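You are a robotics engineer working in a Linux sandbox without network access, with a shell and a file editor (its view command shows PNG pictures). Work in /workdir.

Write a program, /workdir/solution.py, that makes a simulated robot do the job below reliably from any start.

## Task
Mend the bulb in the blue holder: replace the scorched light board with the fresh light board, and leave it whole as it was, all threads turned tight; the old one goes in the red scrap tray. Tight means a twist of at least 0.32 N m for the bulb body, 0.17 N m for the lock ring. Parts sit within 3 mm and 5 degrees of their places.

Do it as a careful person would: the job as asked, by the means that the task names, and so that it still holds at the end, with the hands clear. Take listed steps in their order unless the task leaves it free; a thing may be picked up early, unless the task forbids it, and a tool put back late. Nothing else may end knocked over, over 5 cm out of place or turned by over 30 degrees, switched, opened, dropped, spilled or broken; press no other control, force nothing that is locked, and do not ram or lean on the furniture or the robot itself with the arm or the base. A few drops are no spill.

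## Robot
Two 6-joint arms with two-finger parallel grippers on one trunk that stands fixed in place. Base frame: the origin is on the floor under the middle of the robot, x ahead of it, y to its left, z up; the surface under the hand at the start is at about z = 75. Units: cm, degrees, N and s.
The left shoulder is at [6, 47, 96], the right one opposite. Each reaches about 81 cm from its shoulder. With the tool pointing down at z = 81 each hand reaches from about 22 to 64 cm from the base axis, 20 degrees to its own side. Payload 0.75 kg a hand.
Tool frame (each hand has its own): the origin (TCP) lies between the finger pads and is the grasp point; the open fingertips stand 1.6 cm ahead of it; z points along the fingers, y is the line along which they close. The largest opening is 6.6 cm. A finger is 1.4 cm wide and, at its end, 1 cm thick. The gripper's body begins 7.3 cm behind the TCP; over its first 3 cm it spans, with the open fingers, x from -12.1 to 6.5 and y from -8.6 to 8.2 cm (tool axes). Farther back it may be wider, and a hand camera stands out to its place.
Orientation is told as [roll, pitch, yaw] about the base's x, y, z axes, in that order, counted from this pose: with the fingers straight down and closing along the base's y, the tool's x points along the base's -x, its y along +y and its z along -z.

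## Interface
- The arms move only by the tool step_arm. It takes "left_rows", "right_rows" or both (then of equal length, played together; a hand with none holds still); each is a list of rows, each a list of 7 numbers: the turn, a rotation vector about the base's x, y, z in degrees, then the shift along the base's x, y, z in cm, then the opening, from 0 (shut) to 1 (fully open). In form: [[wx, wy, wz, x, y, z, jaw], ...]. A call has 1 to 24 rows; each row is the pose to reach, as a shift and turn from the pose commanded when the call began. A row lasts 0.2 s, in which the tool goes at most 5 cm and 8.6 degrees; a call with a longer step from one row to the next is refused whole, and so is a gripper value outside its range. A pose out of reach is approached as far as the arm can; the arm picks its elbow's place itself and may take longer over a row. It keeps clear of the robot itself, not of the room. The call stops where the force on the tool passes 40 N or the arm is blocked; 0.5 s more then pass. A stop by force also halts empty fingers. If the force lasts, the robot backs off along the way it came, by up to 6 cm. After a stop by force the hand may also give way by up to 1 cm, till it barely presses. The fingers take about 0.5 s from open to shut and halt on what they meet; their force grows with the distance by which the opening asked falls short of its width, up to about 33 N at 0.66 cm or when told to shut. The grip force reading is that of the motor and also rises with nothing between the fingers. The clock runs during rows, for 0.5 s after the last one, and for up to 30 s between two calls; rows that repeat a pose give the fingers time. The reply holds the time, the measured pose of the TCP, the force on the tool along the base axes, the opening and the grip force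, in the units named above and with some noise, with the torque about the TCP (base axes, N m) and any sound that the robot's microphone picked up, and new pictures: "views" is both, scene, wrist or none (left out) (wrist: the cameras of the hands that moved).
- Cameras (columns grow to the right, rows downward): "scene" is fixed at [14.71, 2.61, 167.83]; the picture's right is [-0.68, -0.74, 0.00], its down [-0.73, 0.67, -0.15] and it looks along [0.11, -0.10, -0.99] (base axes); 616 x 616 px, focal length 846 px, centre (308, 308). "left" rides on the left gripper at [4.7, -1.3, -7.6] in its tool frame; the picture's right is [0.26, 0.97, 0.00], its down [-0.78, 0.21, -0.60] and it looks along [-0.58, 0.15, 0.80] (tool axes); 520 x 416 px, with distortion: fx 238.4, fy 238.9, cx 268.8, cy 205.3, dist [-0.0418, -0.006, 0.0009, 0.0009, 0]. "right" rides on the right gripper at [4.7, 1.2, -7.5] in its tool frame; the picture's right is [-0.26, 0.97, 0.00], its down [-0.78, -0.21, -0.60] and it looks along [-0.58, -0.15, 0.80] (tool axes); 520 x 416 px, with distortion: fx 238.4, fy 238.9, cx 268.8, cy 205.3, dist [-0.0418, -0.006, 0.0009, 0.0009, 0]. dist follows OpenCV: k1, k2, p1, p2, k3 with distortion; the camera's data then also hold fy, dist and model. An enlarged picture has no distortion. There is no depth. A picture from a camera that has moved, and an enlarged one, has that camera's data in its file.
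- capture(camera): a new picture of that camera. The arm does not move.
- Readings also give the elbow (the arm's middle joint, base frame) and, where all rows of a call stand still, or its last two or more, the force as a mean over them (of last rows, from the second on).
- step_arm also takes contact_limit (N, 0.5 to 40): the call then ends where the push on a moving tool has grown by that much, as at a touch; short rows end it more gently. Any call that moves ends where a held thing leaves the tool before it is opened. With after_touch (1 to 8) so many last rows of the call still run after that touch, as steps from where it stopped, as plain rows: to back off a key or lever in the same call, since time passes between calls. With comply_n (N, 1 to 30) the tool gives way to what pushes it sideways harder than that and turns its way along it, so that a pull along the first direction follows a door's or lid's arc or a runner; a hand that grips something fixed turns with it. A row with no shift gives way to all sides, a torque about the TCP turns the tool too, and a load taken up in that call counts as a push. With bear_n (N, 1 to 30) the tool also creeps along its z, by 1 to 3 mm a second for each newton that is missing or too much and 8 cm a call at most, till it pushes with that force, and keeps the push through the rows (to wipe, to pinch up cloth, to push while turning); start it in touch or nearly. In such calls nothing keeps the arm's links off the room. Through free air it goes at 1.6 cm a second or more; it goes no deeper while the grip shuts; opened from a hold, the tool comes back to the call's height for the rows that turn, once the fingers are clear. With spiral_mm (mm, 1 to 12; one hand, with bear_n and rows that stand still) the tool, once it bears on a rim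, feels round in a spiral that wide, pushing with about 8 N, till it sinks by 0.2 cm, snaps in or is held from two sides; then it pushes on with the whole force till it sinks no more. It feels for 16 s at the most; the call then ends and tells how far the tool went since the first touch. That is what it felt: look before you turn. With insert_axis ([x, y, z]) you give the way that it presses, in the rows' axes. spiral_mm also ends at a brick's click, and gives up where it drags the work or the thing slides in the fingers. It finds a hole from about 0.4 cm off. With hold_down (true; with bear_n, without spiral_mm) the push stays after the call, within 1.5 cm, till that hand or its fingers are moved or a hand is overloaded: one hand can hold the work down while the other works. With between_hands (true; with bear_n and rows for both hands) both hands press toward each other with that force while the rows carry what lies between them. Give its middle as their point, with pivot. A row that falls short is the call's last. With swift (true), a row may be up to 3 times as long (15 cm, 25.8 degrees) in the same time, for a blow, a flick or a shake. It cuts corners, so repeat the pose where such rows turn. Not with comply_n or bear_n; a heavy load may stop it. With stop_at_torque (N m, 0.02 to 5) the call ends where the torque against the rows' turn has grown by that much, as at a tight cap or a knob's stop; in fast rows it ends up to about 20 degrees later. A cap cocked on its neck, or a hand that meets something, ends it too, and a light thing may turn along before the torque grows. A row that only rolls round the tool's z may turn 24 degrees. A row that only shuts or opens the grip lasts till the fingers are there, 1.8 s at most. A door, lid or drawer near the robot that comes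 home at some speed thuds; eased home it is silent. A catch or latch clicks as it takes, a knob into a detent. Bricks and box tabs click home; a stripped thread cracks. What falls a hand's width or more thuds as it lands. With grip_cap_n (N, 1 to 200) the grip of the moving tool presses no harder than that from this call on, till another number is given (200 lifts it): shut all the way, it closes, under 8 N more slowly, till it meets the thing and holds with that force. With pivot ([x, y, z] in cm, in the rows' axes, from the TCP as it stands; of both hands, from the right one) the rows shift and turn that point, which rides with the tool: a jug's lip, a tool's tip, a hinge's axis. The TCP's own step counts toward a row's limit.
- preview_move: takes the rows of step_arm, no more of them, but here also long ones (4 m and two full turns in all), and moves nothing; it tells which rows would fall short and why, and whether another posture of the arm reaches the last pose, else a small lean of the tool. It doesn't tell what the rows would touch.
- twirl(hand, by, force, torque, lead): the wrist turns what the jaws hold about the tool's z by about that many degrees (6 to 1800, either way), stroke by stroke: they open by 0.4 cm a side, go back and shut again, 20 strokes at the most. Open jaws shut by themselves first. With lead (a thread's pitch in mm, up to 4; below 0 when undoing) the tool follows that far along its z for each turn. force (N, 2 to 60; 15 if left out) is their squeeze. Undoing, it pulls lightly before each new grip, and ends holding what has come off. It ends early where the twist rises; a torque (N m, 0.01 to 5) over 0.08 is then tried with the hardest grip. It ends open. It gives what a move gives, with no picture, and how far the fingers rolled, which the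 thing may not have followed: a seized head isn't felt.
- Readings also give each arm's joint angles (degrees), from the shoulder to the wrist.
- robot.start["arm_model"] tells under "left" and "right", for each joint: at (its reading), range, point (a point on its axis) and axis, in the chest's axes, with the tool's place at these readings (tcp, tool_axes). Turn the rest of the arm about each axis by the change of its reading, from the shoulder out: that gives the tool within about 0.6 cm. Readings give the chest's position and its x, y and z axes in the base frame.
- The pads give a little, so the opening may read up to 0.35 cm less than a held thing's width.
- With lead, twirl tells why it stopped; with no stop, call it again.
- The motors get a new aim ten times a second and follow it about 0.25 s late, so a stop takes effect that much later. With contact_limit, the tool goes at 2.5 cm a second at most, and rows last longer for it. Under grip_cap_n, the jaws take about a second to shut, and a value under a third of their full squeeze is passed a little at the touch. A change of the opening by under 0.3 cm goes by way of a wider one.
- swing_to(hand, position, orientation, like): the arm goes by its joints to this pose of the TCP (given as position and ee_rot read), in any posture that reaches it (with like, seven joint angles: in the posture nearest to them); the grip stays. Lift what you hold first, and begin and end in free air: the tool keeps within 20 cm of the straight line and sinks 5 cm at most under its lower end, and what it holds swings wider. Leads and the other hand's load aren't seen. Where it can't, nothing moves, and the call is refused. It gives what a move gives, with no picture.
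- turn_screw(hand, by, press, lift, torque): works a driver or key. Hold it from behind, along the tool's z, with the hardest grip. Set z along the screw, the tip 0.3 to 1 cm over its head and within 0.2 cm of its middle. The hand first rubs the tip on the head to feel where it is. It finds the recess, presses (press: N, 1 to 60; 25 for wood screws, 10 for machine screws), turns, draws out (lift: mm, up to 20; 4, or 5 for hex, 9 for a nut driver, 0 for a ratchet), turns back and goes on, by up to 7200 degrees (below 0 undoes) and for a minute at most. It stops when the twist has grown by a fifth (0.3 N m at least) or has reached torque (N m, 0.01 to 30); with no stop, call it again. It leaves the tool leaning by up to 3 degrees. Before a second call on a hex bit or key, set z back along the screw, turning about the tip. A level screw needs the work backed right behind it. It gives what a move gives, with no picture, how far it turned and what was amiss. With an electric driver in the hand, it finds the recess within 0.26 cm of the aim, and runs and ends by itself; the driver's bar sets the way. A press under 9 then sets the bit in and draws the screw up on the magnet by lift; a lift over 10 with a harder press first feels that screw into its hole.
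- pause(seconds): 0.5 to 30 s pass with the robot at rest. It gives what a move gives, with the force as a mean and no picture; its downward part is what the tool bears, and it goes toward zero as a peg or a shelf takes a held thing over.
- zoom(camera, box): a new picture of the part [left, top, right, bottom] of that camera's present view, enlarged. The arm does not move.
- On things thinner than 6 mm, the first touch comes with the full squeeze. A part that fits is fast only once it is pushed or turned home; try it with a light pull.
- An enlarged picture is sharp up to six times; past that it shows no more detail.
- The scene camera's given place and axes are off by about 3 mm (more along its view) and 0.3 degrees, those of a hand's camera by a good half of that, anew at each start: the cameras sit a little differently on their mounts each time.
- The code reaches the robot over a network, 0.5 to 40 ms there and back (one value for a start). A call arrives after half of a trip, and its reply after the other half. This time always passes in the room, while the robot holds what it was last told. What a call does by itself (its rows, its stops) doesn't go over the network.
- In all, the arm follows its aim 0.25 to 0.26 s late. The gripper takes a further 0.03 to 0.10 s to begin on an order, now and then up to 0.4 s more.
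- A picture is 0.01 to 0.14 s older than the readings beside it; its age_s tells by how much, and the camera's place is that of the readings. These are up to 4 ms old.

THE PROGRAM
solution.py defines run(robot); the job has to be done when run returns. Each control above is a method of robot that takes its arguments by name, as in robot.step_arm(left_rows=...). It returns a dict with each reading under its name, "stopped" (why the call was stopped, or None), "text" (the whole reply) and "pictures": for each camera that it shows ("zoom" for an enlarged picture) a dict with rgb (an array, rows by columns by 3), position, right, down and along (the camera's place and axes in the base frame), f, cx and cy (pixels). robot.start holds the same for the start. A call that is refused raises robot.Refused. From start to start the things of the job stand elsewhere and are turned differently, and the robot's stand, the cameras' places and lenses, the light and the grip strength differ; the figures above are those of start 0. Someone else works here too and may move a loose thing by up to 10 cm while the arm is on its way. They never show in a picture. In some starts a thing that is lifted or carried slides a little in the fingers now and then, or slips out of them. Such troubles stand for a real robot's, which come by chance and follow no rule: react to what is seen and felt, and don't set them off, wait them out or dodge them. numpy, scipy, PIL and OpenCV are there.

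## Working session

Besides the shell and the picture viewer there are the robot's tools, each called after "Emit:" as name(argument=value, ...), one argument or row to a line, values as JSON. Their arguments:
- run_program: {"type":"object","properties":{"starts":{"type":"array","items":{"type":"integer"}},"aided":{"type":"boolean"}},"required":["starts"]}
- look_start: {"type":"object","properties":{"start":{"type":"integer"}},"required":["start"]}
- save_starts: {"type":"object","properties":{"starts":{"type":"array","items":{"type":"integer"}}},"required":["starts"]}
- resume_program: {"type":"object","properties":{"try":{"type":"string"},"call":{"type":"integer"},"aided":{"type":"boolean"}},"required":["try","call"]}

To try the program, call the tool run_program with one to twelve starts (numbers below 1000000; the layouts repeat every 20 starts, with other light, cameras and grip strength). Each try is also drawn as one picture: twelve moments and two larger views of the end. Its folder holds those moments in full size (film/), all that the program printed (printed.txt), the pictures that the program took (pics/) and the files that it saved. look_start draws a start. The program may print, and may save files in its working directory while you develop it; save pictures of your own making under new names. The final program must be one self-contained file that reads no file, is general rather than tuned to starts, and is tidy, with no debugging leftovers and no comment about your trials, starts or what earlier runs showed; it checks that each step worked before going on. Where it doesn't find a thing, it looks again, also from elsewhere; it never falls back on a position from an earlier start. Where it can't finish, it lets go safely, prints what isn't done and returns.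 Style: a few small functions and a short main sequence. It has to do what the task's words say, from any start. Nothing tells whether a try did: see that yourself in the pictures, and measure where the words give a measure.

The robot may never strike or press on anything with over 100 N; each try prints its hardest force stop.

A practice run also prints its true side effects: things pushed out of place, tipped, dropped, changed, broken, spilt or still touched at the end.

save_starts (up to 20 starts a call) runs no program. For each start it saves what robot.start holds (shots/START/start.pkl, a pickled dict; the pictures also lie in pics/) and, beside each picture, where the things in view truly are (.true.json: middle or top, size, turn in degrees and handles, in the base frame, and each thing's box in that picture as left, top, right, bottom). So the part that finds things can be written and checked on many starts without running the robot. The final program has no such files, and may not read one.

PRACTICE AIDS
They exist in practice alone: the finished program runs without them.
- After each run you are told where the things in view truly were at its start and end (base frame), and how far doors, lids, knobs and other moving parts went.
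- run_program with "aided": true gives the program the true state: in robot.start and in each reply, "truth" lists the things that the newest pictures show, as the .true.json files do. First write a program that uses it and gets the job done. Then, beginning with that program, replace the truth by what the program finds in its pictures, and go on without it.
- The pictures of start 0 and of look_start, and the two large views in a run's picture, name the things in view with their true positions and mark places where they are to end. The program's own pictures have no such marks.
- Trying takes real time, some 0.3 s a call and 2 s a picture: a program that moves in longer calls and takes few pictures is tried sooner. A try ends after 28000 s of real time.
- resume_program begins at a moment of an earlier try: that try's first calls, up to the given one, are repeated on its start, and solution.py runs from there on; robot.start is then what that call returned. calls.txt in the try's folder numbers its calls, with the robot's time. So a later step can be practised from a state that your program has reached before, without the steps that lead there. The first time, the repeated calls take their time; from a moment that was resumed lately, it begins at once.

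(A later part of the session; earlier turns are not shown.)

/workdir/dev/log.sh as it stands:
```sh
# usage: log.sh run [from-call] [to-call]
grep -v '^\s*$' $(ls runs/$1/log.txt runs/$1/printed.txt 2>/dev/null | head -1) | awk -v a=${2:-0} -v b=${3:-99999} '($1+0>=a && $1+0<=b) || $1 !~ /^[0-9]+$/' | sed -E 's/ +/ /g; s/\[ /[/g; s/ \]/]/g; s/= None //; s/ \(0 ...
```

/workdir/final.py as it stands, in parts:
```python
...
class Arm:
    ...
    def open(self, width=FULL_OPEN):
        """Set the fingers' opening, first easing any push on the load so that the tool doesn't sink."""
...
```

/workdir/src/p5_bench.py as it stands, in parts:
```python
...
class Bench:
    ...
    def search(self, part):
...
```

Emit:
run_program(
  starts=[11,18,0,1,4,5,9,10],
  aided=true,
)

```text
start 11: the program ran to its end; ended at 392 s after 405 calls; force stops 0; side effects: none; picture: runs/033_start11/film.png
truly, at the start (base frame, cm): bulb body middle [46.0, -9.5, 80.8], turned -90.0 degrees; fresh light board middle [43.7, -22.1, 76.1], turned -108.0 degrees; milky dome middle [46.0, -9.5, 86.6], turned -90.0 degrees; red scrap tray top [42.7, 4.0, 75.4], turned -73.0 degrees; red scrap tray middle [42.7, 4.0, 76.1], turned -73.0 degrees; spring stand iron plug middle [63.7, -19.0, 80.1], turned 90.0 degrees; short stand iron plug middle [63.7, -13.0, 80.1], turned 90.0 degrees; iron strip switch middle [63.6, -7.5, 78.1], turned to -12.0 degrees (shut -12.0, open 12.0)
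truly, at the end (base frame, cm): fresh light board middle [46.0, -9.5, 85.0], turned -98.0 degrees; milky dome middle [46.0, -9.5, 86.6], turned -89.0 degrees; scorched light board middle [42.8, 4.1, 76.5], turned -76.0 degrees; red scrap tray top [42.5, 4.0, 75.4], turned -73.0 degrees
truly, parts that move: iron strip switch turns from -12 (shut) to 12 (open) degrees: -12 at the start, -12 to -12 on the way, -12 at the end

start 18: the program ran to its end; ended at 456 s after 450 calls; force stops 0; side effects: none; picture: runs/033_start18/film.png
truly, at the start (base frame, cm): bulb body middle [41.0, 5.5, 80.8], turned -90.0 degrees; fresh light board middle [38.6, -12.3, 76.1], turned -172.0 degrees; milky dome middle [41.0, 5.5, 86.6], turned -90.0 degrees; red scrap tray top [36.7, 23.7, 75.4], turned -90.0 degrees; red scrap tray middle [36.7, 23.7, 76.1], turned -90.0 degrees; spring stand iron plug middle [58.7, -4.0, 80.1], turned 90.0 degrees; short stand iron plug middle [58.7, 2.0, 80.1], turned 90.0 degrees; iron strip switch middle [58.6, 7.5, 78.1], turned to -12.0 degrees (shut -12.0, open 12.0)
truly, at the end (base frame, cm): bulb body middle [41.0, 5.5, 80.8], turned -90.0 degrees; fresh light board middle [41.0, 5.5, 85.0], turned 85.0 degrees; milky dome middle [41.0, 5.5, 86.6], turned -90.0 degrees; scorched light board middle [36.6, 23.5, 76.5], turned -77.0 degrees; red scrap tray top [36.7, 23.7, 75.4], turned -90.0 degrees; red scrap tray middle [36.7, 23.7, 76.1], turned -90.0 degrees
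truly, parts that move: iron strip switch turns from -12 (shut) to 12 (open) degrees: -12 at the start, -12 to -12 on the way, -12 at the end

start 0: the program ran to its end; ended at 393 s after 404 calls; force stops 0; side effects: none; picture: runs/033_start0/film.png
truly, at the start (base frame, cm): bulb body middle [36.0, -4.5, 80.8], turned -90.0 degrees; fresh light board middle [33.1, -18.3, 76.1], turned 46.0 degrees; milky dome middle [36.0, -4.5, 86.6], turned -90.0 degrees; red scrap tray top [39.3, 11.3, 75.4], turned -108.0 degrees; red scrap tray middle [39.3, 11.3, 76.1], turned -108.0 degrees; spring stand iron plug middle [53.7, -14.0, 80.1], turned 90.0 degrees; iron strip switch middle [53.6, -2.5, 78.1], turned to -12.0 degrees (shut -12.0, open 12.0); short stand iron plug middle [53.7, -8.0, 80.1], turned 90.0 degrees; empty bulb housing middle [60.1, 22.8, 76.9], turned 71.0 degrees; worn green sponge middle [66.8, 3.8, 78.0]; spring stand iron cord middle [67.1, -4.8, 78.0]; teal sponge middle [69.7, 11.4, 78.3]; short stand iron cord middle [68.1, -6.3, 77.1]; bottle cap middle [76.6, 10.8, 91.3], turned -90.0 degrees; spare led board middle [72.0, -0.1, 79.3], turned -93.0 degrees; flux brush middle [69.1, -8.9, 77.0], turned -85.0 degrees
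truly, at the end (base frame, cm): bulb body middle [36.0, -4.5, 80.8], turned -90.0 degrees; fresh light board middle [36.0, -4.5, 85.0], turned 102.0 degrees; milky dome middle [36.0, -4.5, 86.6], turned -10.0 degrees; scorched light board middle [39.2, 11.4, 76.5], turned -48.0 degrees; red scrap tray top [39.3, 11.3, 75.4], turned -108.0 degrees; red probe lead middle [55.5, 56.2, 75.3]; red scrap tray middle [39.3, 11.3, 76.1], turned -108.0 degrees; spring stand iron plug middle [53.7, -14.0, 80.1], turned 90.0 degrees
truly, parts that move: iron strip switch turns from -12 (shut) to 12 (open) degrees: -12 at the start, -12 to -12 on the way, -12 at the end

start 1: the program ran to its end; ended at 397 s after 399 calls; force stops 0; side effects: none; picture: runs/033_start1/film.png
truly, at the start (base frame, cm): bulb body middle [36.0, 0.5, 80.8], turned -90.0 degrees; fresh light board middle [29.1, -9.0, 76.1], turned 176.0 degrees; milky dome middle [36.0, 0.5, 86.6], turned -90.0 degrees; red scrap tray top [32.4, 12.2, 75.4], turned -72.0 degrees; red scrap tray middle [32.4, 12.2, 76.1], turned -72.0 degrees; iron strip switch middle [53.6, 2.5, 78.1], turned to -12.0 degrees (shut -12.0, open 12.0); short stand iron plug middle [53.7, -3.0, 80.1], turned 90.0 degrees; spring stand iron plug middle [53.7, -9.0, 80.1], turned 90.0 degrees; empty bulb housing middle [60.1, 27.8, 76.9], turned 71.0 degrees; worn green sponge middle [66.8, 8.8, 78.0]
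truly, at the end (base frame, cm): bulb body middle [36.0, 0.5, 80.8], turned -90.0 degrees; fresh light board middle [36.0, 0.5, 85.0], turned -43.0 degrees; milky dome middle [36.0, 0.5, 86.6], turned 114.0 degrees; scorched light board middle [32.5, 12.4, 76.5], turned -72.0 degrees; red scrap tray top [32.4, 12.2, 75.4], turned -72.0 degrees; red scrap tray middle [32.4, 12.2, 76.1], turned -72.0 degrees; empty bulb housing middle [60.1, 27.8, 76.9], turned 71.0 degrees; red probe lead middle [55.5, 61.2, 75.3]
truly, parts that move: iron strip switch turns from -12 (shut) to 12 (open) degrees: -12 at the start, -12 to -12 on the way, -12 at the end
346 the dome isn't where it was

start 4: the program ran to its end; ended at 391 s after 395 calls; force stops 0; side effects: none; picture: runs/033_start4/film.png
truly, at the start (base frame, cm): bulb body middle [36.0, 0.5, 80.8], turned -90.0 degrees; fresh light board middle [35.4, -10.9, 76.1], turned -175.0 degrees; milky dome middle [36.0, 0.5, 86.6], turned -90.0 degrees; red scrap tray top [30.6, 15.4, 75.4], turned -105.0 degrees; red scrap tray middle [30.6, 15.4, 76.1], turned -105.0 degrees; spring stand iron plug middle [53.7, -9.0, 80.1], turned 90.0 degrees; short stand iron plug middle [53.7, -3.0, 80.1], turned 90.0 degrees; iron strip switch middle [53.6, 2.5, 78.1], turned to -12.0 degrees (shut -12.0, open 12.0); empty bulb housing middle [60.1, 27.8, 76.9], turned 71.0 degrees; worn green sponge middle [66.8, 8.8, 78.0]; spring stand iron cord middle [67.1, 0.2, 78.0]; short stand iron cord middle [68.1, -1.3, 77.1]; flux brush middle [69.1, -3.9, 77.0], turned -85.0 degrees; teal sponge middle [69.7, 16.4, 78.3]
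truly, at the end (base frame, cm): bulb body middle [36.0, 0.5, 80.8], turned -90.0 degrees; fresh light board middle [36.0, 0.5, 85.0], turned -69.0 degrees; milky dome middle [36.0, 0.5, 86.6], turned 0.0 degrees; scorched light board middle [30.7, 15.3, 76.5], turned -63.0 degrees; red scrap tray top [30.7, 15.2, 75.4], turned -105.0 degrees; red scrap tray middle [30.7, 15.2, 76.1], turned -105.0 degrees; tweezers middle [52.9, 52.2, 75.5], turned 76.0 degrees; tweezer leaf middle [53.2, 50.9, 75.4], turned to -0.0 degrees (shut 0.0, open 4.0); empty bulb housing middle [60.1, 27.8, 76.9], turned 71.0 degrees; red probe lead middle [55.5, 61.2, 75.3]
truly, parts that move: iron strip switch turns from -12 (shut) to 12 (open) degrees: -12 at the start, -12 to -12 on the way, -12 at the end; tweezer leaf turns from 0 (shut) to 4 (open) degrees: -0 at the start, -0 to -0 on the way, -0 at the end

start 5: the program ran to its end; ended at 408 s after 406 calls; force stops 0; side effects: none; picture: runs/033_start5/film.png
truly, at the start (base frame, cm): bulb body middle [36.0, -4.5, 80.8], turned -90.0 degrees; fresh light board middle [35.7, -14.9, 76.1], turned 31.0 degrees; milky dome middle [36.0, -4.5, 86.6], turned -90.0 degrees; red scrap tray top [35.1, 14.6, 75.4], turned -64.0 degrees; red scrap tray middle [35.1, 14.6, 76.1], turned -64.0 degrees; iron strip switch middle [53.6, -2.5, 78.1], turned to -12.0 degrees (shut -12.0, open 12.0); short stand iron plug middle [53.7, -8.0, 80.1], turned 90.0 degrees; empty bulb housing middle [60.1, 22.8, 76.9], turned 71.0 degrees; spring stand iron plug middle [53.7, -14.0, 80.1], turned 90.0 degrees; worn green sponge middle [66.8, 3.8, 78.0]; teal sponge middle [69.7, 11.4, 78.3]; spring stand iron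 cord middle [67.1, -4.8, 78.0]; bottle cap middle [76.6, 10.8, 91.3], turned -90.0 degrees; desoldering pump middle [65.6, 32.5, 76.3], turned -173.0 degrees
truly, at the end (base frame, cm): bulb body middle [36.0, -4.5, 80.8], turned -90.0 degrees; fresh light board middle [36.0, -4.5, 85.0], turned 138.0 degrees; milky dome middle [36.0, -4.5, 86.6], turned 90.0 degrees; scorched light board middle [35.1, 14.4, 76.5], turned -60.0 degrees; red scrap tray top [35.1, 14.5, 75.4], turned -64.0 degrees; red scrap tray middle [35.1, 14.5, 76.1], turned -64.0 degrees; red test probe middle [59.4, 54.6, 75.5], turned 97.0 degrees
truly, parts that move: iron strip switch turns from -12 (shut) to 12 (open) degrees: -12 at the start, -12 to -12 on the way, -12 at the end

start 9: the program ran to its end; ended at 414 s after 422 calls; force stops 0; side effects: none; picture: runs/033_start9/film.png
truly, at the start (base frame, cm): bulb body middle [36.0, 0.5, 80.8], turned -90.0 degrees; fresh light board middle [31.9, -14.2, 76.1], turned 42.0 degrees; milky dome middle [36.0, 0.5, 86.6], turned -90.0 degrees; red scrap tray top [42.8, 16.4, 75.4], turned -90.0 degrees; spring stand iron plug middle [53.7, -9.0, 80.1], turned 90.0 degrees; short stand iron plug middle [53.7, -3.0, 80.1], turned 90.0 degrees; iron strip switch middle [53.6, 2.5, 78.1], turned to -12.0 degrees (shut -12.0, open 12.0); red scrap tray middle [42.8, 16.4, 76.1], turned -90.0 degrees; spring stand iron cord middle [67.1, 0.2, 78.0]; short stand iron cord middle [68.1, -1.3, 77.1]; flux brush middle [69.1, -3.9, 77.0], turned -85.0 degrees; empty bulb housing middle [60.0, 27.8, 76.9], turned 71.0 degrees
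truly, at the end (base frame, cm): bulb body middle [36.0, 0.5, 80.8], turned -90.0 degrees; fresh light board middle [36.0, 0.5, 85.0], turned -159.0 degrees; milky dome middle [36.0, 0.5, 86.6], turned -9.0 degrees; scorched light board middle [43.0, 15.9, 76.5], turned -74.0 degrees; red scrap tray top [42.9, 16.4, 75.4], turned -90.0 degrees; red scrap tray middle [42.9, 16.4, 76.1], turned -90.0 degrees; red probe lead middle [55.5, 61.2, 75.3]; empty bulb housing middle [60.0, 27.8, 76.9], turned 71.0 degrees
truly, parts that move: iron strip switch turns from -12 (shut) to 12 (open) degrees: -12 at the start, -12 to -12 on the way, -12 at the end

start 10: the program ran to its end; ended at 402 s after 403 calls; force stops 0; side effects: none; picture: runs/033_start10/film.png
truly, at the start (base frame, cm): bulb body middle [31.0, -4.5, 80.8], turned -90.0 degrees; fresh light board middle [28.2, -15.2, 76.1], turned 88.0 degrees; milky dome middle [31.0, -4.5, 86.6], turned -90.0 degrees; red scrap tray top [27.9, 10.5, 75.4], turned -63.0 degrees; red scrap tray middle [27.9, 10.5, 76.1], turned -63.0 degrees; spring stand iron plug middle [48.7, -14.0, 80.1], turned 90.0 degrees; short stand iron plug middle [48.7, -8.0, 80.1], turned 90.0 degrees; iron strip switch middle [48.6, -2.5, 78.1], turned to -12.0 degrees (shut -12.0, open 12.0); empty bulb housing middle [55.0, 22.8, 76.9], turned 71.0 degrees; worn green sponge middle [61.8, 3.8, 78.0]; teal sponge middle [64.7, 11.4, 78.3]; spring stand iron cord middle [62.1, -4.8, 78.0]; bottle cap middle [71.6, 10.8, 91.3], turned -90.0 degrees; short stand iron cord middle [63.1, -6.3, 77.1]; flux brush middle [64.1, -8.9, 77.0], turned -85.0 degrees; spare led board middle [67.0, -0.1, 79.3],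 turned -93.0 degrees
truly, at the end (base frame, cm): bulb body middle [31.0, -4.5, 80.8], turned -90.0 degrees; milky dome middle [31.0, -4.5, 86.6], turned -89.0 degrees; scorched light board middle [27.9, 10.7, 76.5], turned -80.0 degrees; red scrap tray top [27.9, 10.6, 75.4], turned -63.0 degrees; tweezers middle [47.9, 47.2, 75.5], turned 76.0 degrees; tweezer leaf middle [48.1, 45.9, 75.4], turned to -0.0 degrees (shut 0.0, open 4.0); driver chip middle [48.3, 58.0, 75.1], turned -50.0 degrees; red probe lead middle [50.5, 56.2, 75.3]; spring stand iron plug middle [48.7, -14.0, 80.1], turned 90.0 degrees; red scrap tray middle [27.9, 10.6, 76.1], turned -63.0 degrees; empty bulb housing middle [55.0, 22.8, 76.9], turned 71.0 degrees; desoldering pump middle [60.6, 32.5, 76.3], turned -173.0 degrees; thread seal tape spool middle [61.1, 52.0, 76.3], turned -90.0 degrees
truly, parts that move: iron strip switch turns from -12 (shut) to 12 (open) degrees: -12 at the start, -12 to -12 on the way, -12 at the end; tweezer leaf turns from 0 (shut) to 4 (open) degrees: -0 at the start, -0 to -0 on the way, -0 at the end
252 the lock ring isn't where it was
```

```bash
cd /workdir; ls runs/033_start0 runs/033_start0/pics | head -20; python3 - <<'EOF'
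import cv2,glob,numpy as np
fs=sorted(glob.glob('/workdir/runs/033_start0/pics/*.png'))
print(len(fs),fs[:3])
im=cv2.imread(fs[3]); im2=cv2.imread(fs[5])
cv2.imwrite('/workdir/pics/card.png',np.hstack([cv2.resize(cv2.imread(f),(616,616)) for f in (fs[3],fs[5])]))
EOF
grep -rl "goal" start0/pics/*.json shots/0/pics/*.json 2>/dev/null | head -3; python3 - <<'EOF'
import json,glob
for f in glob.glob('/workdir/shots/0/**/*scene*.true.json',recursive=True):
    j=json.load(open(f)); j=j if isinstance(j,list) else list(j.values())[0]
    for t in j:
        if any(k in str(t.get('name')) for k in ('board','goal','dome','ring','bulb')): print(t)
EOF
```

```text
runs/033_start0:
calls.txt
film
film.png
log.pkl
log.txt
pics
printed.txt
solution.py
trace.txt

runs/033_start0/pics:
000_left.json
000_left.png
000_right.json
000_right.png
000_scene.json
000_scene.png
008_zoom.json
008_zoom.png
67 ['/workdir/runs/033_start0/pics/000_left.png', '/workdir/runs/033_start0/pics/000_right.png', '/workdir/runs/033_start0/pics/000_scene.png']Traceback (most recent call last):
  File "<stdin>", line 4, in <module>
TypeError: 'float' object is not iterable
```

View /workdir/pics/card.png

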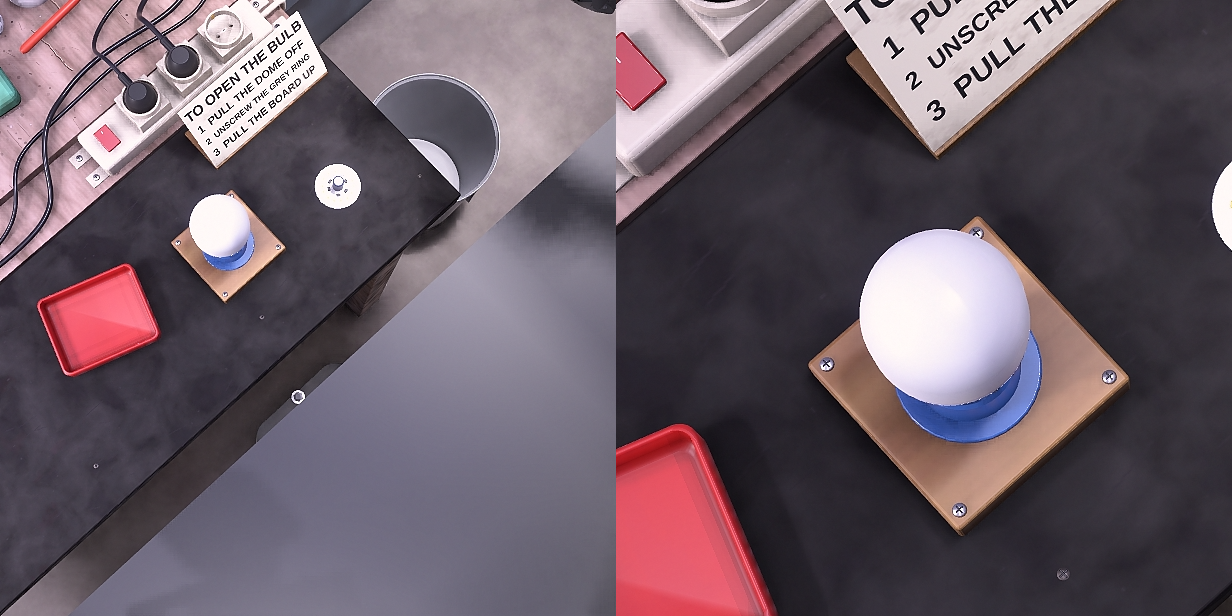

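Emit:
run_program(
  starts=[12,13,14,15,16,17,22,26,27,38],
  aided=true,
)

```text
start 12: the program ran to its end; ended at 380 s after 396 calls; force stops 0; side effects: none; picture: runs/034_start12/film.png
truly, at the start (base frame, cm): bulb body middle [31.0, -9.5, 80.8], turned -90.0 degrees; fresh light board middle [30.0, -22.2, 76.1], turned 176.0 degrees; milky dome middle [31.0, -9.5, 86.6], turned -90.0 degrees; red scrap tray top [38.2, 3.3, 75.4], turned 170.0 degrees; red scrap tray middle [38.2, 3.3, 76.1], turned 170.0 degrees; iron strip switch middle [48.6, -7.5, 78.1], turned to -12.0 degrees (shut -12.0, open 12.0); short stand iron plug middle [48.7, -13.0, 80.1], turned 90.0 degrees; spring stand iron plug middle [48.7, -19.0, 80.1], turned 90.0 degrees; worn green sponge middle [61.8, -1.2, 78.0]; empty bulb housing middle [55.1, 17.8, 76.9], turned 71.0 degrees; spring stand iron cord middle [62.1, -9.8, 78.0]; teal sponge middle [64.7, 6.4, 78.3]; bottle cap middle [71.6, 5.8, 91.3], turned -90.0 degrees; short stand iron cord middle [63.1, -11.3, 77.1]; spare led board middle [67.0, -5.1, 79.3], turned -93.0 degrees; flux brush middle [64.1, -13.9, 77.0], turned -85.0 degrees
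truly, at the end (base frame, cm): bulb body middle [31.0, -9.5, 80.8], turned -90.0 degrees; fresh light board middle [31.0, -9.5, 85.0], turned -72.0 degrees; milky dome middle [31.0, -9.5, 86.6], turned -90.0 degrees; scorched light board middle [38.2, 3.3, 76.5], turned -101.0 degrees; red scrap tray top [38.3, 3.4, 75.4], turned 171.0 degrees; tweezers middle [47.9, 42.2, 75.5], turned 76.0 degrees; tweezer leaf middle [48.2, 40.9, 75.4], turned to -0.0 degrees (shut 0.0, open 4.0); driver chip middle [48.3, 53.0, 75.1], turned -50.0 degrees; red probe lead middle [50.5, 51.2, 75.3]; spring stand iron plug middle [48.7, -19.0, 80.1], turned 90.0 degrees; red test probe middle [54.4, 49.6, 75.5], turned 97.0 degrees; short stand iron plug middle [48.7, -13.0, 80.1], turned 90.0 degrees; amber screwdriver middle [61.4, 54.3, 75.7], turned -151.0 degrees; thread seal tape spool middle [61.1, 47.0, 76.3], turned -90.0 degrees; bridge rectifier middle [61.2, 41.0, 75.2], turned -98.0 degrees; desoldering pump middle [60.6, 27.5, 76.3], turned -173.0 degrees
truly, parts that move: iron strip switch turns from -12 (shut) to 12 (open) degrees: -12 at the start, -12 to -12 on the way, -12 at the end; tweezer leaf turns from 0 (shut) to 4 (open) degrees: -0 at the start, -0 to -0 on the way, -0 at the end

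start 13: the program ran to its end; ended at 414 s after 432 calls; force stops 0; side effects: none; picture: runs/034_start13/film.png
truly, at the start (base frame, cm): bulb body middle [31.0, -4.5, 80.8], turned -90.0 degrees; fresh light board middle [27.7, -20.8, 76.1], turned -152.0 degrees; milky dome middle [31.0, -4.5, 86.6], turned -90.0 degrees; red scrap tray top [28.2, 9.7, 75.4], turned -65.0 degrees; red scrap tray middle [28.2, 9.7, 76.1], turned -65.0 degrees; iron strip switch middle [48.6, -2.5, 78.1], turned to -12.0 degrees (shut -12.0, open 12.0); short stand iron plug middle [48.7, -8.0, 80.1], turned 90.0 degrees; spring stand iron plug middle [48.7, -14.0, 80.1], turned 90.0 degrees; empty bulb housing middle [55.1, 22.8, 76.9], turned 71.0 degrees; worn green sponge middle [61.8, 3.8, 78.0]; teal sponge middle [64.7, 11.4, 78.3]; bottle cap middle [71.6, 10.8, 91.3], turned -90.0 degrees; spring stand iron cord middle [62.1, -4.8, 78.0]; short stand iron cord middle [63.1, -6.3, 77.1]; spare led board middle [67.0, -0.1, 79.3], turned -93.0 degrees; desoldering pump middle [60.6, 32.5, 76.3], turned -173.0 degrees
truly, at the end (base frame, cm): bulb body middle [31.0, -4.5, 80.8], turned -90.0 degrees; fresh light board middle [31.0, -4.5, 85.0], turned -1.0 degrees; milky dome middle [31.0, -4.5, 86.6], turned 161.0 degrees; scorched light board middle [28.6, 10.2, 76.5], turned -70.0 degrees; red scrap tray top [28.3, 9.9, 75.4], turned -65.0 degrees; tweezers middle [47.9, 47.2, 75.5], turned 76.0 degrees; tweezer leaf middle [48.2, 45.9, 75.4], turned to -0.0 degrees (shut 0.0, open 4.0); red probe lead middle [50.5, 56.2, 75.3]; red scrap tray middle [28.3, 9.9, 76.1], turned -65.0 degrees; spring stand iron plug middle [48.7, -14.0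, 80.1], turned 90.0 degrees; empty bulb housing middle [55.1, 22.8, 76.9], turned 71.0 degrees; desoldering pump middle [60.6, 32.5, 76.3], turned -173.0 degrees; thread seal tape spool middle [61.1, 52.0, 76.3], turned -90.0 degrees; short stand iron plug middle [48.7, -8.0, 80.1], turned 90.0 degrees
truly, parts that move: iron strip switch turns from -12 (shut) to 12 (open) degrees: -12 at the start, -12 to -12 on the way, -12 at the end; tweezer leaf turns from 0 (shut) to 4 (open) degrees: -0 at the start, -0 to -0 on the way, -0 at the end

start 14: the program ran to its end; ended at 385 s after 403 calls; force stops 0; side effects: none; picture: runs/034_start14/film.png
truly, at the start (base frame, cm): bulb body middle [31.0, -9.5, 80.8], turned -90.0 degrees; fresh light board middle [23.7, -24.2, 76.1], turned -1.0 degrees; milky dome middle [31.0, -9.5, 86.6], turned -90.0 degrees; red scrap tray top [34.5, 3.8, 75.4], turned -105.0 degrees; red scrap tray middle [34.5, 3.8, 76.1], turned -105.0 degrees; iron strip switch middle [48.6, -7.5, 78.1], turned to -12.0 degrees (shut -12.0, open 12.0); short stand iron plug middle [48.7, -13.0, 80.1], turned 90.0 degrees; spring stand iron plug middle [48.7, -19.0, 80.1], turned 90.0 degrees; empty bulb housing middle [55.1, 17.8, 76.9], turned 71.0 degrees; worn green sponge middle [61.8, -1.2, 78.0]; teal sponge middle [64.7, 6.4, 78.3]
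truly, at the end (base frame, cm): bulb body middle [31.0, -9.5, 80.8], turned -90.0 degrees; fresh light board middle [31.0, -9.5, 85.0], turned 52.0 degrees; milky dome middle [31.0, -9.5, 86.6], turned -99.0 degrees; scorched light board middle [34.4, 3.6, 76.5], turned -76.0 degrees; red scrap tray top [34.5, 3.8, 75.4], turned -105.0 degrees; red probe lead middle [50.5, 51.2, 75.3]; spring stand iron plug middle [48.7, -19.0, 80.1], turned 90.0 degrees; short stand iron plug middle [48.7, -13.0, 80.1], turned 90.0 degrees; thread seal tape spool middle [61.1, 47.0, 76.3], turned -90.0 degrees; desoldering pump middle [60.6, 27.5, 76.3], turned -173.0 degrees; empty bulb housing middle [55.1, 17.8, 76.9], turned 71.0 degrees
truly, parts that move: iron strip switch turns from -12 (shut) to 12 (open) degrees: -12 at the start, -12 to -12 on the way, -12 at the end

start 15: the program ran to its end; ended at 402 s after 403 calls; force stops 0; side effects: none; picture: runs/034_start15/film.png
truly, at the start (base frame, cm): bulb body middle [36.0, 0.5, 80.8], turned -90.0 degrees; fresh light board middle [35.6, -10.2, 76.1], turned -119.0 degrees; milky dome middle [36.0, 0.5, 86.6], turned -90.0 degrees; red scrap tray top [42.4, 16.8, 75.4], turned -121.0 degrees; spring stand iron plug middle [53.7, -9.0, 80.1], turned 90.0 degrees; short stand iron plug middle [53.7, -3.0, 80.1], turned 90.0 degrees; red scrap tray middle [42.4, 16.8, 76.1], turned -121.0 degrees; iron strip switch middle [53.6, 2.5, 78.1], turned to -12.0 degrees (shut -12.0, open 12.0); spring stand iron cord middle [67.1, 0.2, 78.0]; empty bulb housing middle [60.1, 27.8, 76.9], turned 71.0 degrees; flux brush middle [69.1, -3.9, 77.0], turned -85.0 degrees; short stand iron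 cord middle [68.1, -1.3, 77.1]; worn green sponge middle [66.8, 8.8, 78.0]
truly, at the end (base frame, cm): bulb body middle [36.0, 0.5, 80.8], turned -90.0 degrees; fresh light board middle [36.0, 0.5, 85.0], turned -13.0 degrees; milky dome middle [36.0, 0.5, 86.6], turned 0.0 degrees; scorched light board middle [42.5, 16.9, 76.5], turned -73.0 degrees; red scrap tray top [42.5, 16.7, 75.4], turned -121.0 degrees; red scrap tray middle [42.5, 16.7, 76.1], turned -121.0 degrees; empty bulb housing middle [60.1, 27.8, 76.9], turned 71.0 degrees; red probe lead middle [55.5, 61.2, 75.3]
truly, parts that move: iron strip switch turns from -12 (shut) to 12 (open) degrees: -12 at the start, -12 to -12 on the way, -12 at the end

start 16: the program ran to its end; ended at 428 s after 438 calls; force stops 0; side effects: none; picture: runs/034_start16/film.png
truly, at the start (base frame, cm): bulb body middle [41.0, -9.5, 80.8], turned -90.0 degrees; fresh light board middle [42.3, -20.8, 76.1], turned 113.0 degrees; milky dome middle [41.0, -9.5, 86.6], turned -90.0 degrees; red scrap tray top [41.1, 4.7, 75.4], turned -97.0 degrees; red scrap tray middle [41.1, 4.7, 76.1], turned -97.0 degrees; spring stand iron plug middle [58.7, -19.0, 80.1], turned 90.0 degrees; iron strip switch middle [58.6, -7.5, 78.1], turned to -12.0 degrees (shut -12.0, open 12.0); short stand iron plug middle [58.7, -13.0, 80.1], turned 90.0 degrees; empty bulb housing middle [65.1, 17.8, 76.9], turned 71.0 degrees; worn green sponge middle [71.8, -1.2, 78.0]
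truly, at the end (base frame, cm): bulb body middle [41.0, -9.5, 80.8], turned -90.0 degrees; fresh light board middle [41.0, -9.5, 85.0], turned -119.0 degrees; milky dome middle [41.0, -9.5, 86.6], turned -95.0 degrees; scorched light board middle [41.4, 4.6, 76.5], turned -82.0 degrees; red scrap tray top [41.1, 4.5, 75.4], turned -97.0 degrees; spring stand iron plug middle [58.7, -19.0, 80.1], turned 90.0 degrees
truly, parts that move: iron strip switch turns from -12 (shut) to 12 (open) degrees: -12 at the start, -12 to -12 on the way, -12 at the end
263 the lock ring isn't where it was

start 17: the program ran to its end; ended at 391 s after 411 calls; force stops 0; side effects: none; picture: runs/034_start17/film.png
truly, at the start (base frame, cm): bulb body middle [31.0, -4.5, 80.8], turned -90.0 degrees; fresh light board middle [32.1, -19.0, 76.1], turned -38.0 degrees; milky dome middle [31.0, -4.5, 86.6], turned -90.0 degrees; red scrap tray top [37.8, 9.2, 75.4], turned -69.0 degrees; red scrap tray middle [37.8, 9.2, 76.1], turned -69.0 degrees; iron strip switch middle [48.6, -2.5, 78.1], turned to -12.0 degrees (shut -12.0, open 12.0); short stand iron plug middle [48.7, -8.0, 80.1], turned 90.0 degrees; empty bulb housing middle [55.1, 22.8, 76.9], turned 71.0 degrees; spring stand iron plug middle [48.7, -14.0, 80.1], turned 90.0 degrees; worn green sponge middle [61.8, 3.8, 78.0]; teal sponge middle [64.7, 11.4, 78.3]; bottle cap middle [71.6, 10.8, 91.3], turned -90.0 degrees; spring stand iron cord middle [62.1, -4.8, 78.0]; short stand iron cord middle [63.1, -6.3, 77.1]; spare led board middle [67.0, -0.1, 79.3], turned -93.0 degrees; desoldering pump middle [60.6, 32.5, 76.3], turned -173.0 degrees
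truly, at the end (base frame, cm): bulb body middle [31.0, -4.5, 80.8], turned -90.0 degrees; fresh light board middle [31.0, -4.5, 85.0], turned -26.0 degrees; milky dome middle [31.0, -4.5, 86.6], turned -89.0 degrees; scorched light board middle [37.8, 9.7, 76.5], turned -89.0 degrees; red scrap tray top [37.7, 9.0, 75.4], turned -69.0 degrees; driver chip middle [48.3, 58.0, 75.1], turned -50.0 degrees; red probe lead middle [50.5, 56.2, 75.3]; spring stand iron plug middle [48.7, -14.0, 80.1], turned 90.0 degrees; empty bulb housing middle [55.1, 22.8, 76.9], turned 71.0 degrees; desoldering pump middle [60.6, 32.5, 76.3], turned -173.0 degrees; red scrap tray middle [37.7, 9.0, 76.1], turned -69.0 degrees; thread seal tape spool middle [61.1, 52.0, 76.3], turned -90.0 degrees; short stand iron plug middle [48.7, -8.0, 80.1], turned 90.0 degrees
truly, parts that move: iron strip switch turns from -12 (shut) to 12 (open) degrees: -12 at the start, -12 to -12 on the way, -12 at the end
252 the lock ring isn't where it was

start 22: the program ran to its end; ended at 418 s after 418 calls; force stops 0; side effects: none; picture: runs/034_start22/film.png
truly, at the start (base frame, cm): bulb body middle [41.0, 0.5, 80.8], turned -90.0 degrees; fresh light board middle [35.1, 12.9, 76.1], turned 75.0 degrees; milky dome middle [41.0, 0.5, 86.6], turned -90.0 degrees; red scrap tray top [49.4, 16.0, 75.4], turned -77.0 degrees; spring stand iron plug middle [58.7, -9.0, 80.1], turned 90.0 degrees; short stand iron plug middle [58.7, -3.0, 80.1], turned 90.0 degrees; red scrap tray middle [49.4, 16.0, 76.1], turned -77.0 degrees; iron strip switch middle [58.6, 2.5, 78.1], turned to -12.0 degrees (shut -12.0, open 12.0); empty bulb housing middle [65.1, 27.8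, 76.9], turned 71.0 degrees
truly, at the end (base frame, cm): bulb body middle [41.0, 0.5, 80.8], turned -90.0 degrees; fresh light board middle [41.0, 0.5, 85.0], turned 132.0 degrees; milky dome middle [41.0, 0.5, 86.6], turned -155.0 degrees; scorched light board middle [49.5, 15.8, 76.5], turned -83.0 degrees; red scrap tray top [49.5, 15.9, 75.4], turned -77.0 degrees; red scrap tray middle [49.5, 15.9, 76.1], turned -77.0 degrees
truly, parts that move: iron strip switch turns from -12 (shut) to 12 (open) degrees: -12 at the start, -12 to -12 on the way, -12 at the end

start 26: the program ran to its end; ended at 518 s after 525 calls; force stops 0; side effects: none; picture: runs/034_start26/film.png
truly, at the start (base frame, cm): bulb body middle [46.0, -4.5, 80.8], turned -90.0 degrees; fresh light board middle [45.5, -20.4, 76.1], turned -33.0 degrees; milky dome middle [46.0, -4.5, 86.6], turned -90.0 degrees; red scrap tray top [43.9, 11.6, 75.4], turned -75.0 degrees; red scrap tray middle [43.9, 11.6, 76.1], turned -75.0 degrees
truly, at the end (base frame, cm): bulb body middle [46.0, -4.5, 80.8], turned -90.0 degrees; milky dome middle [46.0, -4.5, 86.6], turned -91.0 degrees; scorched light board middle [44.1, 11.4, 76.5], turned 62.0 degrees; red scrap tray top [44.0, 11.5, 75.4], turned -75.0 degrees; red scrap tray middle [44.0, 11.5, 76.1], turned -75.0 degrees
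truly, parts that move: iron strip switch turns from -12 (shut) to 12 (open) degrees: -12 at the start, -12 to -12 on the way, -12 at the end

start 27: the program ran to its end; ended at 481 s after 476 calls; force stops 0; side effects: none; picture: runs/034_start27/film.png
truly, at the start (base frame, cm): bulb body middle [46.0, -4.5, 80.8], turned -90.0 degrees; fresh light board middle [46.9, -18.6, 76.1], turned 16.0 degrees; milky dome middle [46.0, -4.5, 86.6], turned -90.0 degrees; red scrap tray top [42.9, 12.1, 75.4], turned -55.0 degrees; spring stand iron plug middle [63.7, -14.0, 80.1], turned 90.0 degrees; red scrap tray middle [42.9, 12.1, 76.1], turned -55.0 degrees; short stand iron plug middle [63.7, -8.0, 80.1], turned 90.0 degrees; iron strip switch middle [63.6, -2.5, 78.1], turned to -12.0 degrees (shut -12.0, open 12.0)
truly, at the end (base frame, cm): bulb body middle [46.0, -4.5, 80.8], turned -90.0 degrees; fresh light board middle [46.0, -4.5, 85.0], turned 32.0 degrees; milky dome middle [46.0, -4.5, 86.6], turned -98.0 degrees; scorched light board middle [42.9, 11.7, 76.5], turned 10.0 degrees; red scrap tray top [42.9, 12.0, 75.4], turned -55.0 degrees; red scrap tray middle [42.9, 12.0, 76.1], turned -55.0 degrees
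truly, parts that move: iron strip switch turns from -12 (shut) to 12 (open) degrees: -12 at the start, -12 to -12 on the way, -12 at the end
308 the lock ring isn't where it was

start 38: the program ran to its end; ended at 465 s after 471 calls; force stops 0; side effects: none; picture: runs/034_start38/film.png
truly, at the start (base frame, cm): bulb body middle [41.0, 5.5, 80.8], turned -90.0 degrees; fresh light board middle [38.6, -12.3, 76.1], turned -172.0 degrees; milky dome middle [41.0, 5.5, 86.6], turned -90.0 degrees; red scrap tray top [36.7, 23.7, 75.4], turned -90.0 degrees; spring stand iron plug middle [58.7, -4.0, 80.1], turned 90.0 degrees; short stand iron plug middle [58.7, 2.0, 80.1], turned 90.0 degrees; red scrap tray middle [36.7, 23.7, 76.1], turned -90.0 degrees; iron strip switch middle [58.6, 7.5, 78.1], turned to -12.0 degrees (shut -12.0, open 12.0)
truly, at the end (base frame, cm): bulb body middle [41.0, 5.5, 80.8], turned -90.0 degrees; fresh light board middle [41.0, 5.5, 85.0], turned 44.0 degrees; milky dome middle [41.0, 5.5, 86.6], turned 0.0 degrees; scorched light board middle [36.4, 23.6, 76.5], turned -117.0 degrees; red scrap tray top [36.7, 23.7, 75.4], turned -90.0 degrees; red scrap tray middle [36.7, 23.7, 76.1], turned -90.0 degrees
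truly, parts that move: iron strip switch turns from -12 (shut) to 12 (open) degrees: -12 at the start, -12 to -12 on the way, -12 at the end
295 the lock ring isn't where it was
```

```bash
cd /workdir; cat > dev/stats.py <<'EOF'
import sys,glob,re
for d in sorted(sum((glob.glob(f'/workdir/runs/{p}*/log.txt') for p in sys.argv[1:]),[])):
    L=[re.sub(r' +',' ',l.strip()).replace('[ ','[').replace(' ]',']') for l in open(d)]
    out=[]
    for i,l in enumerate(L):
        if 'snap]' in l: m=re.search(r'(True|False) (\d+).*F\[\S+ \S+ (\S+)\]',l); out.append('snap n%s F%s'%(m[2],m[3]))
        if '< tighten' in l:
            p=[x for x in L[:i] if ' roll ' in x][-1]; out.append('tight %s %s'%(re.search(r'tw\S+',p)[0],re.search(r'Mz\S+',p)[0]))
        if 'check_load' in l:
            h=[float(x) for x in re.search(r'held \[(.*?)\]',l)[1].split()]
            if abs(h[2])>.45 or abs(h[0])>.3 or abs(h[4])>4: out.append('held@%s(%.1f %.1f %.0f)'%(l.split()[0],h[0],h[2],h[4]))
        if 'MISHAP' in l: out.append('\n   '+(L[i-1][:130] if 'locate' in L[i-1] or 'on_bulb' in L[i-1] else l)+'\n   ')
        if 'BODY' in l and not any('BODY' in o for o in out): out.append(l[l.index('BODY'):])
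        if 'TEXT' in l or 'STOP' in l or 'REFUS' in l: out.append(l[:70])
    print(d.split('/')[-2],'strokes',sum('take_hold' in l for l in L),'|',' | '.join(out))
EOF
python3 dev/stats.py 033 034
```

```text
033_start0 strokes 8 | held@193(0.2 0.0 9) | snap n2 F3. | tight tw109 Mz0.73 | snap n5 F9.1
033_start1 strokes 8 | snap n4 F5.8 | tight tw119 Mz0.84 | 
   346 350 < locate dome = None [35.64 -11.12 75.02] t0.0 [0.04] TRUE [35.4 -17.9 75.] t0 y162.0 (0)
    | snap n5 F13.3
033_start10 strokes 8 | snap n6 F11.2 | 
   252 255 < locate lock ring = None [32.12 -19.99 74.78] t0.6 [0.07 0.11] TRUE [31.4 -15.3 75.] t0 y110.0 (0)
    | tight tw116 Mz0.60 | snap n4 F14.
033_start11 strokes 8 | snap n3 F6.6 | tight tw104 Mz0.71 | snap n5 F13.2
033_start18 strokes 8 | snap n4 F5. | tight tw107 Mz0.66 | snap n5 F13.7
033_start4 strokes 8 | snap n3 F1.9 | tight tw137 Mz0.74 | snap n4 F12.3
033_start5 strokes 8 | snap n4 F4.5 | tight tw112 Mz0.60 | snap n5 F14.1
033_start9 strokes 8 | snap n4 F5.9 | tight tw99 Mz0.61 | snap n5 F13.5
034_start12 strokes 8 | snap n4 F2.4 | tight tw117 Mz0.69 | snap n5 F17.6
034_start13 strokes 8 | 89 86 TEXT right hand out of reach, approached as far as the arm can:  | 90 87 TEXT right hand out of reach, approached as far as the arm can:  | 91 88 TEXT right hand out of reach, approached as far as the arm can:  | 92 88 TEXT right hand out of reach, approached as far as the arm can:  | 93 89 TEXT right hand out of reach, approached as far as the arm can:  | 94 90 TEXT right hand out of reach, approached as far as the arm can:  | 95 91 TEXT right hand out of reach, approached as far as the arm can:  | 96 91 TEXT right hand out of reach, approached as far as the arm can:  | 97 92 TEXT right hand out of reach, approached as far as the arm can:  | 98 93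 TEXT right hand out of reach, approached as far as the arm can:  | 99 94 TEXT right hand out of reach, approached as far as the arm can:  | 100 94 TEXT right hand out of reach, approached as far as the arm can: | 101 95 TEXT right hand out of reach, approached as far as the arm can: | 102 96 TEXT right hand out of reach, approached as far as the arm can: | 103 96 TEXT right hand out of reach, approached as far as the arm can: | 104 97 TEXT right hand out of reach, approached as far as the arm can: | 105 98 TEXT right hand out of reach, approached as far as the arm can: | 106 99 TEXT right hand out of reach, approached as far as the arm can: | 107 99 TEXT right hand out of reach, approached as far as the arm can: | 108 100 TEXT right hand out of reach, approached as far as the arm can | 109 101 TEXT right hand out of reach, approached as far as the arm can | 110 102 TEXT right hand out of reach, approached as far as the arm can | 111 102 TEXT right hand out of reach, approached as far as the arm can | 112 103 TEXT right hand out of reach, approached as far as the arm can | 113 104 TEXT right hand out of reach, approached as far as the arm can | 114 105 TEXT right hand out of reach, approached as far as the arm can | 115 105 TEXT right hand out of reach, approached as far as the arm can | 116 106 TEXT right hand out of reach, approached as far as the arm can | 117 107 TEXT right hand out of reach, approached as far as the arm can | 118 108 TEXT right hand out of reach, approached as far as the arm can | 119 108 TEXT right hand out of reach, approached as far as the arm can | 120 109 TEXT right hand out of reach, approached as far as the arm can | 121 110 TEXT right hand out of reach, approached as far as the arm can | 122 110 TEXT right hand out of reach, approached as far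 as the arm can | 123 111 TEXT right hand out of reach, approached as far as the arm can | 124 112 TEXT right hand out of reach, approached as far as the arm can | 125 113 TEXT right hand out of reach, approached as far as the arm can | 126 113 TEXT right hand out of reach, approached as far as the arm can | 127 114 TEXT right hand out of reach, approached as far as the arm can | 128 115 TEXT right hand out of reach, approached as far as the arm can | 129 116 TEXT right hand out of reach, approached as far as the arm can | 130 116 TEXT right hand out of reach, approached as far as the arm can | snap n4 F5.9 | tight tw116 Mz0.68 | snap n5 F13.
034_start14 strokes 8 | snap n3 F3. | tight tw124 Mz0.64 | snap n5 F12.1
034_start15 strokes 8 | held@83(0.1 0.5 -1) | snap n3 F2.2 | tight tw99 Mz0.60 | snap n4 F11.6
034_start16 strokes 8 | snap n4 F2.7 | 
   263 269 < locate lock ring = None [33.95 -23.67 74.81] t0.4 [0.11 0.15] TRUE [39. -25.4 75.] t0 y-4.0 (0)
    | tight tw104 Mz0.61 | snap n5 F13.
034_start17 strokes 8 | snap n4 F4.6 | 
   252 246 < locate lock ring = None [25.06 -22.83 75.04] t0.1 [0.09 0.1] TRUE [29.9 -19.7 75.] t0 y-88.0 (0)
    | tight tw119 Mz0.63 | snap n5 F12.9
034_start22 strokes 8 | held@90(0.1 0.6 3) | snap n3 F8.9 | tight tw117 Mz0.82 | snap n5 F14.6
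034_start26 strokes 8 | snap n2 F0.8 | tight tw25 Mz0.61 | 470 468 TEXT right hand out of reach, approached as far as the arm can | snap n4 F13.5
034_start27 strokes 8 | snap n3 F8.7 | 
   308 324 < locate lock ring = None [37.42 -22.29 74.97] t0.3 [0.08 0.11] TRUE [42. -20.4 75.] t0 y-40.0 (0)
    | tight tw86 Mz0.60 | snap n5 F9.8
034_start38 strokes 8 | snap n4 F6.2 | 
   295 308 < locate lock ring = None [44.48 17.36 75.1] t0.5 [0.03 0.1] TRUE [48.8 20.3 75.] t0 y150.0 (0)
    | tight tw115 Mz0.67 | snap n2 F11.4
```

```bash
cd /workdir; sed -i "s/if 'TEXT' in l or 'STOP' in l or 'REFUS' in l: out.append(l\[:70\])/if ('TEXT' in l and not any('TEXT' in o for o in out[-1:])) or 'STOP' in l or 'REFUS' in l: out.append(l[:70])/" dev/stats.py; W=260 sh dev/log.sh 034_start13 78 135 | grep -v TEXT | cut -c1-250;  W=260 sh dev/log.sh 034_start13 88 90 | grep TEXT; awk '$1==88||$1==90||$1==100||$1==131' runs/034_start13/trace.txt | sed -E 's/ +/ /g' | cut -c1-200; echo; W=200 sh dev/log.sh 033_start0 185 210 | cut -c1-200; echo; W=170 sh dev/log.sh 034_start26 375 475 | grep -E 'roll|take_hold|lower|TEXT' | awk 'NR<12 || NR%4==0' | cut -c1-170
```

```text
 78 78 > set_down right [25.27 -13.83 75.] -90.12
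 79 78 < check_load right held [0.11 -0. -0.14 0.33 2.08 0.] [0.87, 0.52, 0.4] -> [25.24 -13.58 80.68] t1.7 TRUE [25. -13.6 80.5] t1 y120.0
130 116 lower [[25.26 -13.88 75.91] t2.1 7] False 50 7.01:2 7.01:3 7.01:3 7.01:2 7.01:3 7.01:3 7.01:2 | tool [25.2 -14.02 77.01] t1.4 tw-156 F[0. -0.8 2.5] Mz-0.02 w5.81 TRUE [25. -14. 75.1] t2 y119.0
132 119 > take_off right lock ring
 89 86 TEXT right hand out of reach, approached as far as the arm can: row 1 (row 1: the arm would meet the robot's body; short by 0.4 cm and 0.0 degrees)
 90 87 TEXT right hand out of reach, approached as far as the arm can: row 1 (row 1: the arm would meet the robot's body; short by 0.4 cm and 0.0 degrees)
88 r shift 1 step [ 0.05 0.05 -0.5 0.14 -0.15 0.01] tool [ 25.28 -13.85 77.22] q [ 61.52 28.14 111.18 -7.33 43.66 155.99] lag [ 0.9 0.66 1.37 -1.93 -1. 2. ] F [0.2 0.6 1.5] w 5.81
90 r shift 1 step [ 0. 0. -0.43 0. 0. 0. ] tool [ 25.28 -13.87 77.18] q [ 61.52 28.15 111.26 -7.39 43.55 156.01] lag [ 0.96 0.47 1.08 -2. -2. 2. ] F [0.3 0.8 0.9] w 5.81
100 r shift 1 step [ 0. 0.06 -0.4 0.16 -0.01 0.01] tool [ 25.26 -13.96 77.11] q [ 61.48 28.22 111.38 -7.39 43.49 156. ] lag [ 1.19 0.95 1.11 -2. -2. 2. ] F [ 0.3 -0.6 2.2] w 5.81
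131 r open 2 step [0. 0. 0. 0. 0. 0.] tool [ 25.19 -14.04 77.01] q [ 61.54 28.32 111.48 -7.48 43.48 156.01] lag [ 0.96 0.24 1.74 -2. -2. 2. ] F [-1.1 -0.8 -0.7] w 6.63

187 195 pull [25] True 6 6.19:-1 6.25:-3 6.38:-2 6.48:-2 6.72:-3 6.91:-2 | tool [36.05 -5.14 86.91] t5.0 tw2 F[-5.6 9.4 -1.9] Mz-0.02 w1.10 TRUE [36. -4.4 84.62] t0 y-90.0
192 200 < locate scrap tray = [39.24 10.77 75.76] t0.8 [0.64] TRUE [39.3 11.3 75.] t0 y-108.0
192 200 > set_down left [39.24 10.77 75.40] -17.59
193 200 < check_load left held [0.2 0.02 0.04 0.62 9.15 0.03] [0.85, 0.85, 0.6] -> [39.21 10.57 85.89] t4.0 TRUE [39.2 11.3 85.62] t0 y-47.0
203 209 lower [[39.09 10.77 76.79] t9.2 7] False 9 0.30:3 9.80:2 9.28:2 8.80:3 8.27:3 7.89:6 7.71:8 | tool [39.17 10.68 77.71] t9.4 tw40 F[-0.6 1.4 7.7] Mz0.06 w1.10 TRUE [39.2 11.4 75.42] t1 y-48.0
205 210 open moved [-0.07 0.23 -0.25 0.69 0.19 -0.12]
207 212 < locate scorched board = [39.2 10.62 75.46] t0.9 [0.94 1.] TRUE [39.2 11.4 75.42] t0 y-48.0
207 212 > press_in fresh board
207 212 > fetch right fresh board
208 213 open moved [0.06 -0.1 0.32 0.04 -0.51 0.04]

390 386 lower [[46.12 -4.15 86.5] t0.0 10] True 11 6.84:1 6.85:-2 6.62:-1 6.63:-3 6.64:1 6.63:1 6.45:1 | tool [46.2 -4.09 86.45] t2.3 tw164 F[9.1 9. 1.4] Mz0.04 w6.61 
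395 391 < take_hold right tool [46.18 -4.12 86.53] t0.4 tw163 F[-7. -8. 0.4] Mz0.03 w5.03 TRUE [46.5 -4.2 84.5] t5 y124.0
397 397 roll 300 tool [46.16 -4.55 86.22] t0.3 tw-136 F[1.5 -0.1 10.8] Mz0.06 w5.01 TRUE [46. -4.5 84.4] t0 y-173.0 (0) 
418 417 lower [[46.12 -4.15 86.5] t0.0 10] True 9 7.53:1 7.53:-1 7.47:1 6.91:1 6.90:-0 6.90:2 6.49:0 | tool [45.98 -4.14 86.49] t2.3 tw164 F[8.3 8.9 0.3] Mz0.03 w6.61 
421 420 < take_hold right tool [46.19 -4.12 86.37] t0.1 tw163 F[5.6 4.5 7.1] Mz-0.03 w5.07 TRUE [46. -4.5 84.3] t0 y155.0
423 426 roll 278 tool [46.16 -4.14 86.22] t0.4 tw-115 F[-0.4 -0.7 7.5] Mz0.02 w5.08 TRUE [46. -4.5 84.2] t0 y-123.0 (0) 
443 445 lower [[46.12 -4.15 86.5] t0.0 10] True 7 7.63:2 7.05:0 7.03:2 7.00:2 6.65:2 6.60:3 6.55:3 | tool [46.08 -4.1 86.55] t1.1 tw164 F[0.4 1.5 3.2] Mz0.02 w6.59 
444 447 < take_hold right tool [46.13 -4.19 86.31] t1.2 tw164 F[7.2 6.7 7.5] Mz-0.02 w5.08 TRUE [46. -4.5 84.2] t0 y-172.0
463 461 roll 2 tool [46.19 -4.1 86.19] t1.3 tw38 F[-7.6 -10.1 0.4] Mz0.32 w5.08 TRUE [46. -4.5 84.2] t0 y63.0 (0) 
464 462 roll 2 tool [46.19 -4.11 86.18] t1.2 tw36 F[-8.6 -9.5 -0.5] Mz0.35 w5.08 TRUE [46. -4.5 84.2] t0 y61.0 (0) 
465 463 roll 2 tool [46.18 -4.12 86.16] t1.5 tw34 F[10.8 9.8 9.] Mz0.35 w5.08 TRUE [46. -4.5 84.2] t0 y59.0 (0) 
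466 464 roll 2 tool [46.19 -4.11 86.17] t1.5 tw31 F[1.8 1. 4.5] Mz0.38 w5.07 TRUE [46. -4.5 84.2] t0 y56.0 (0) 
```

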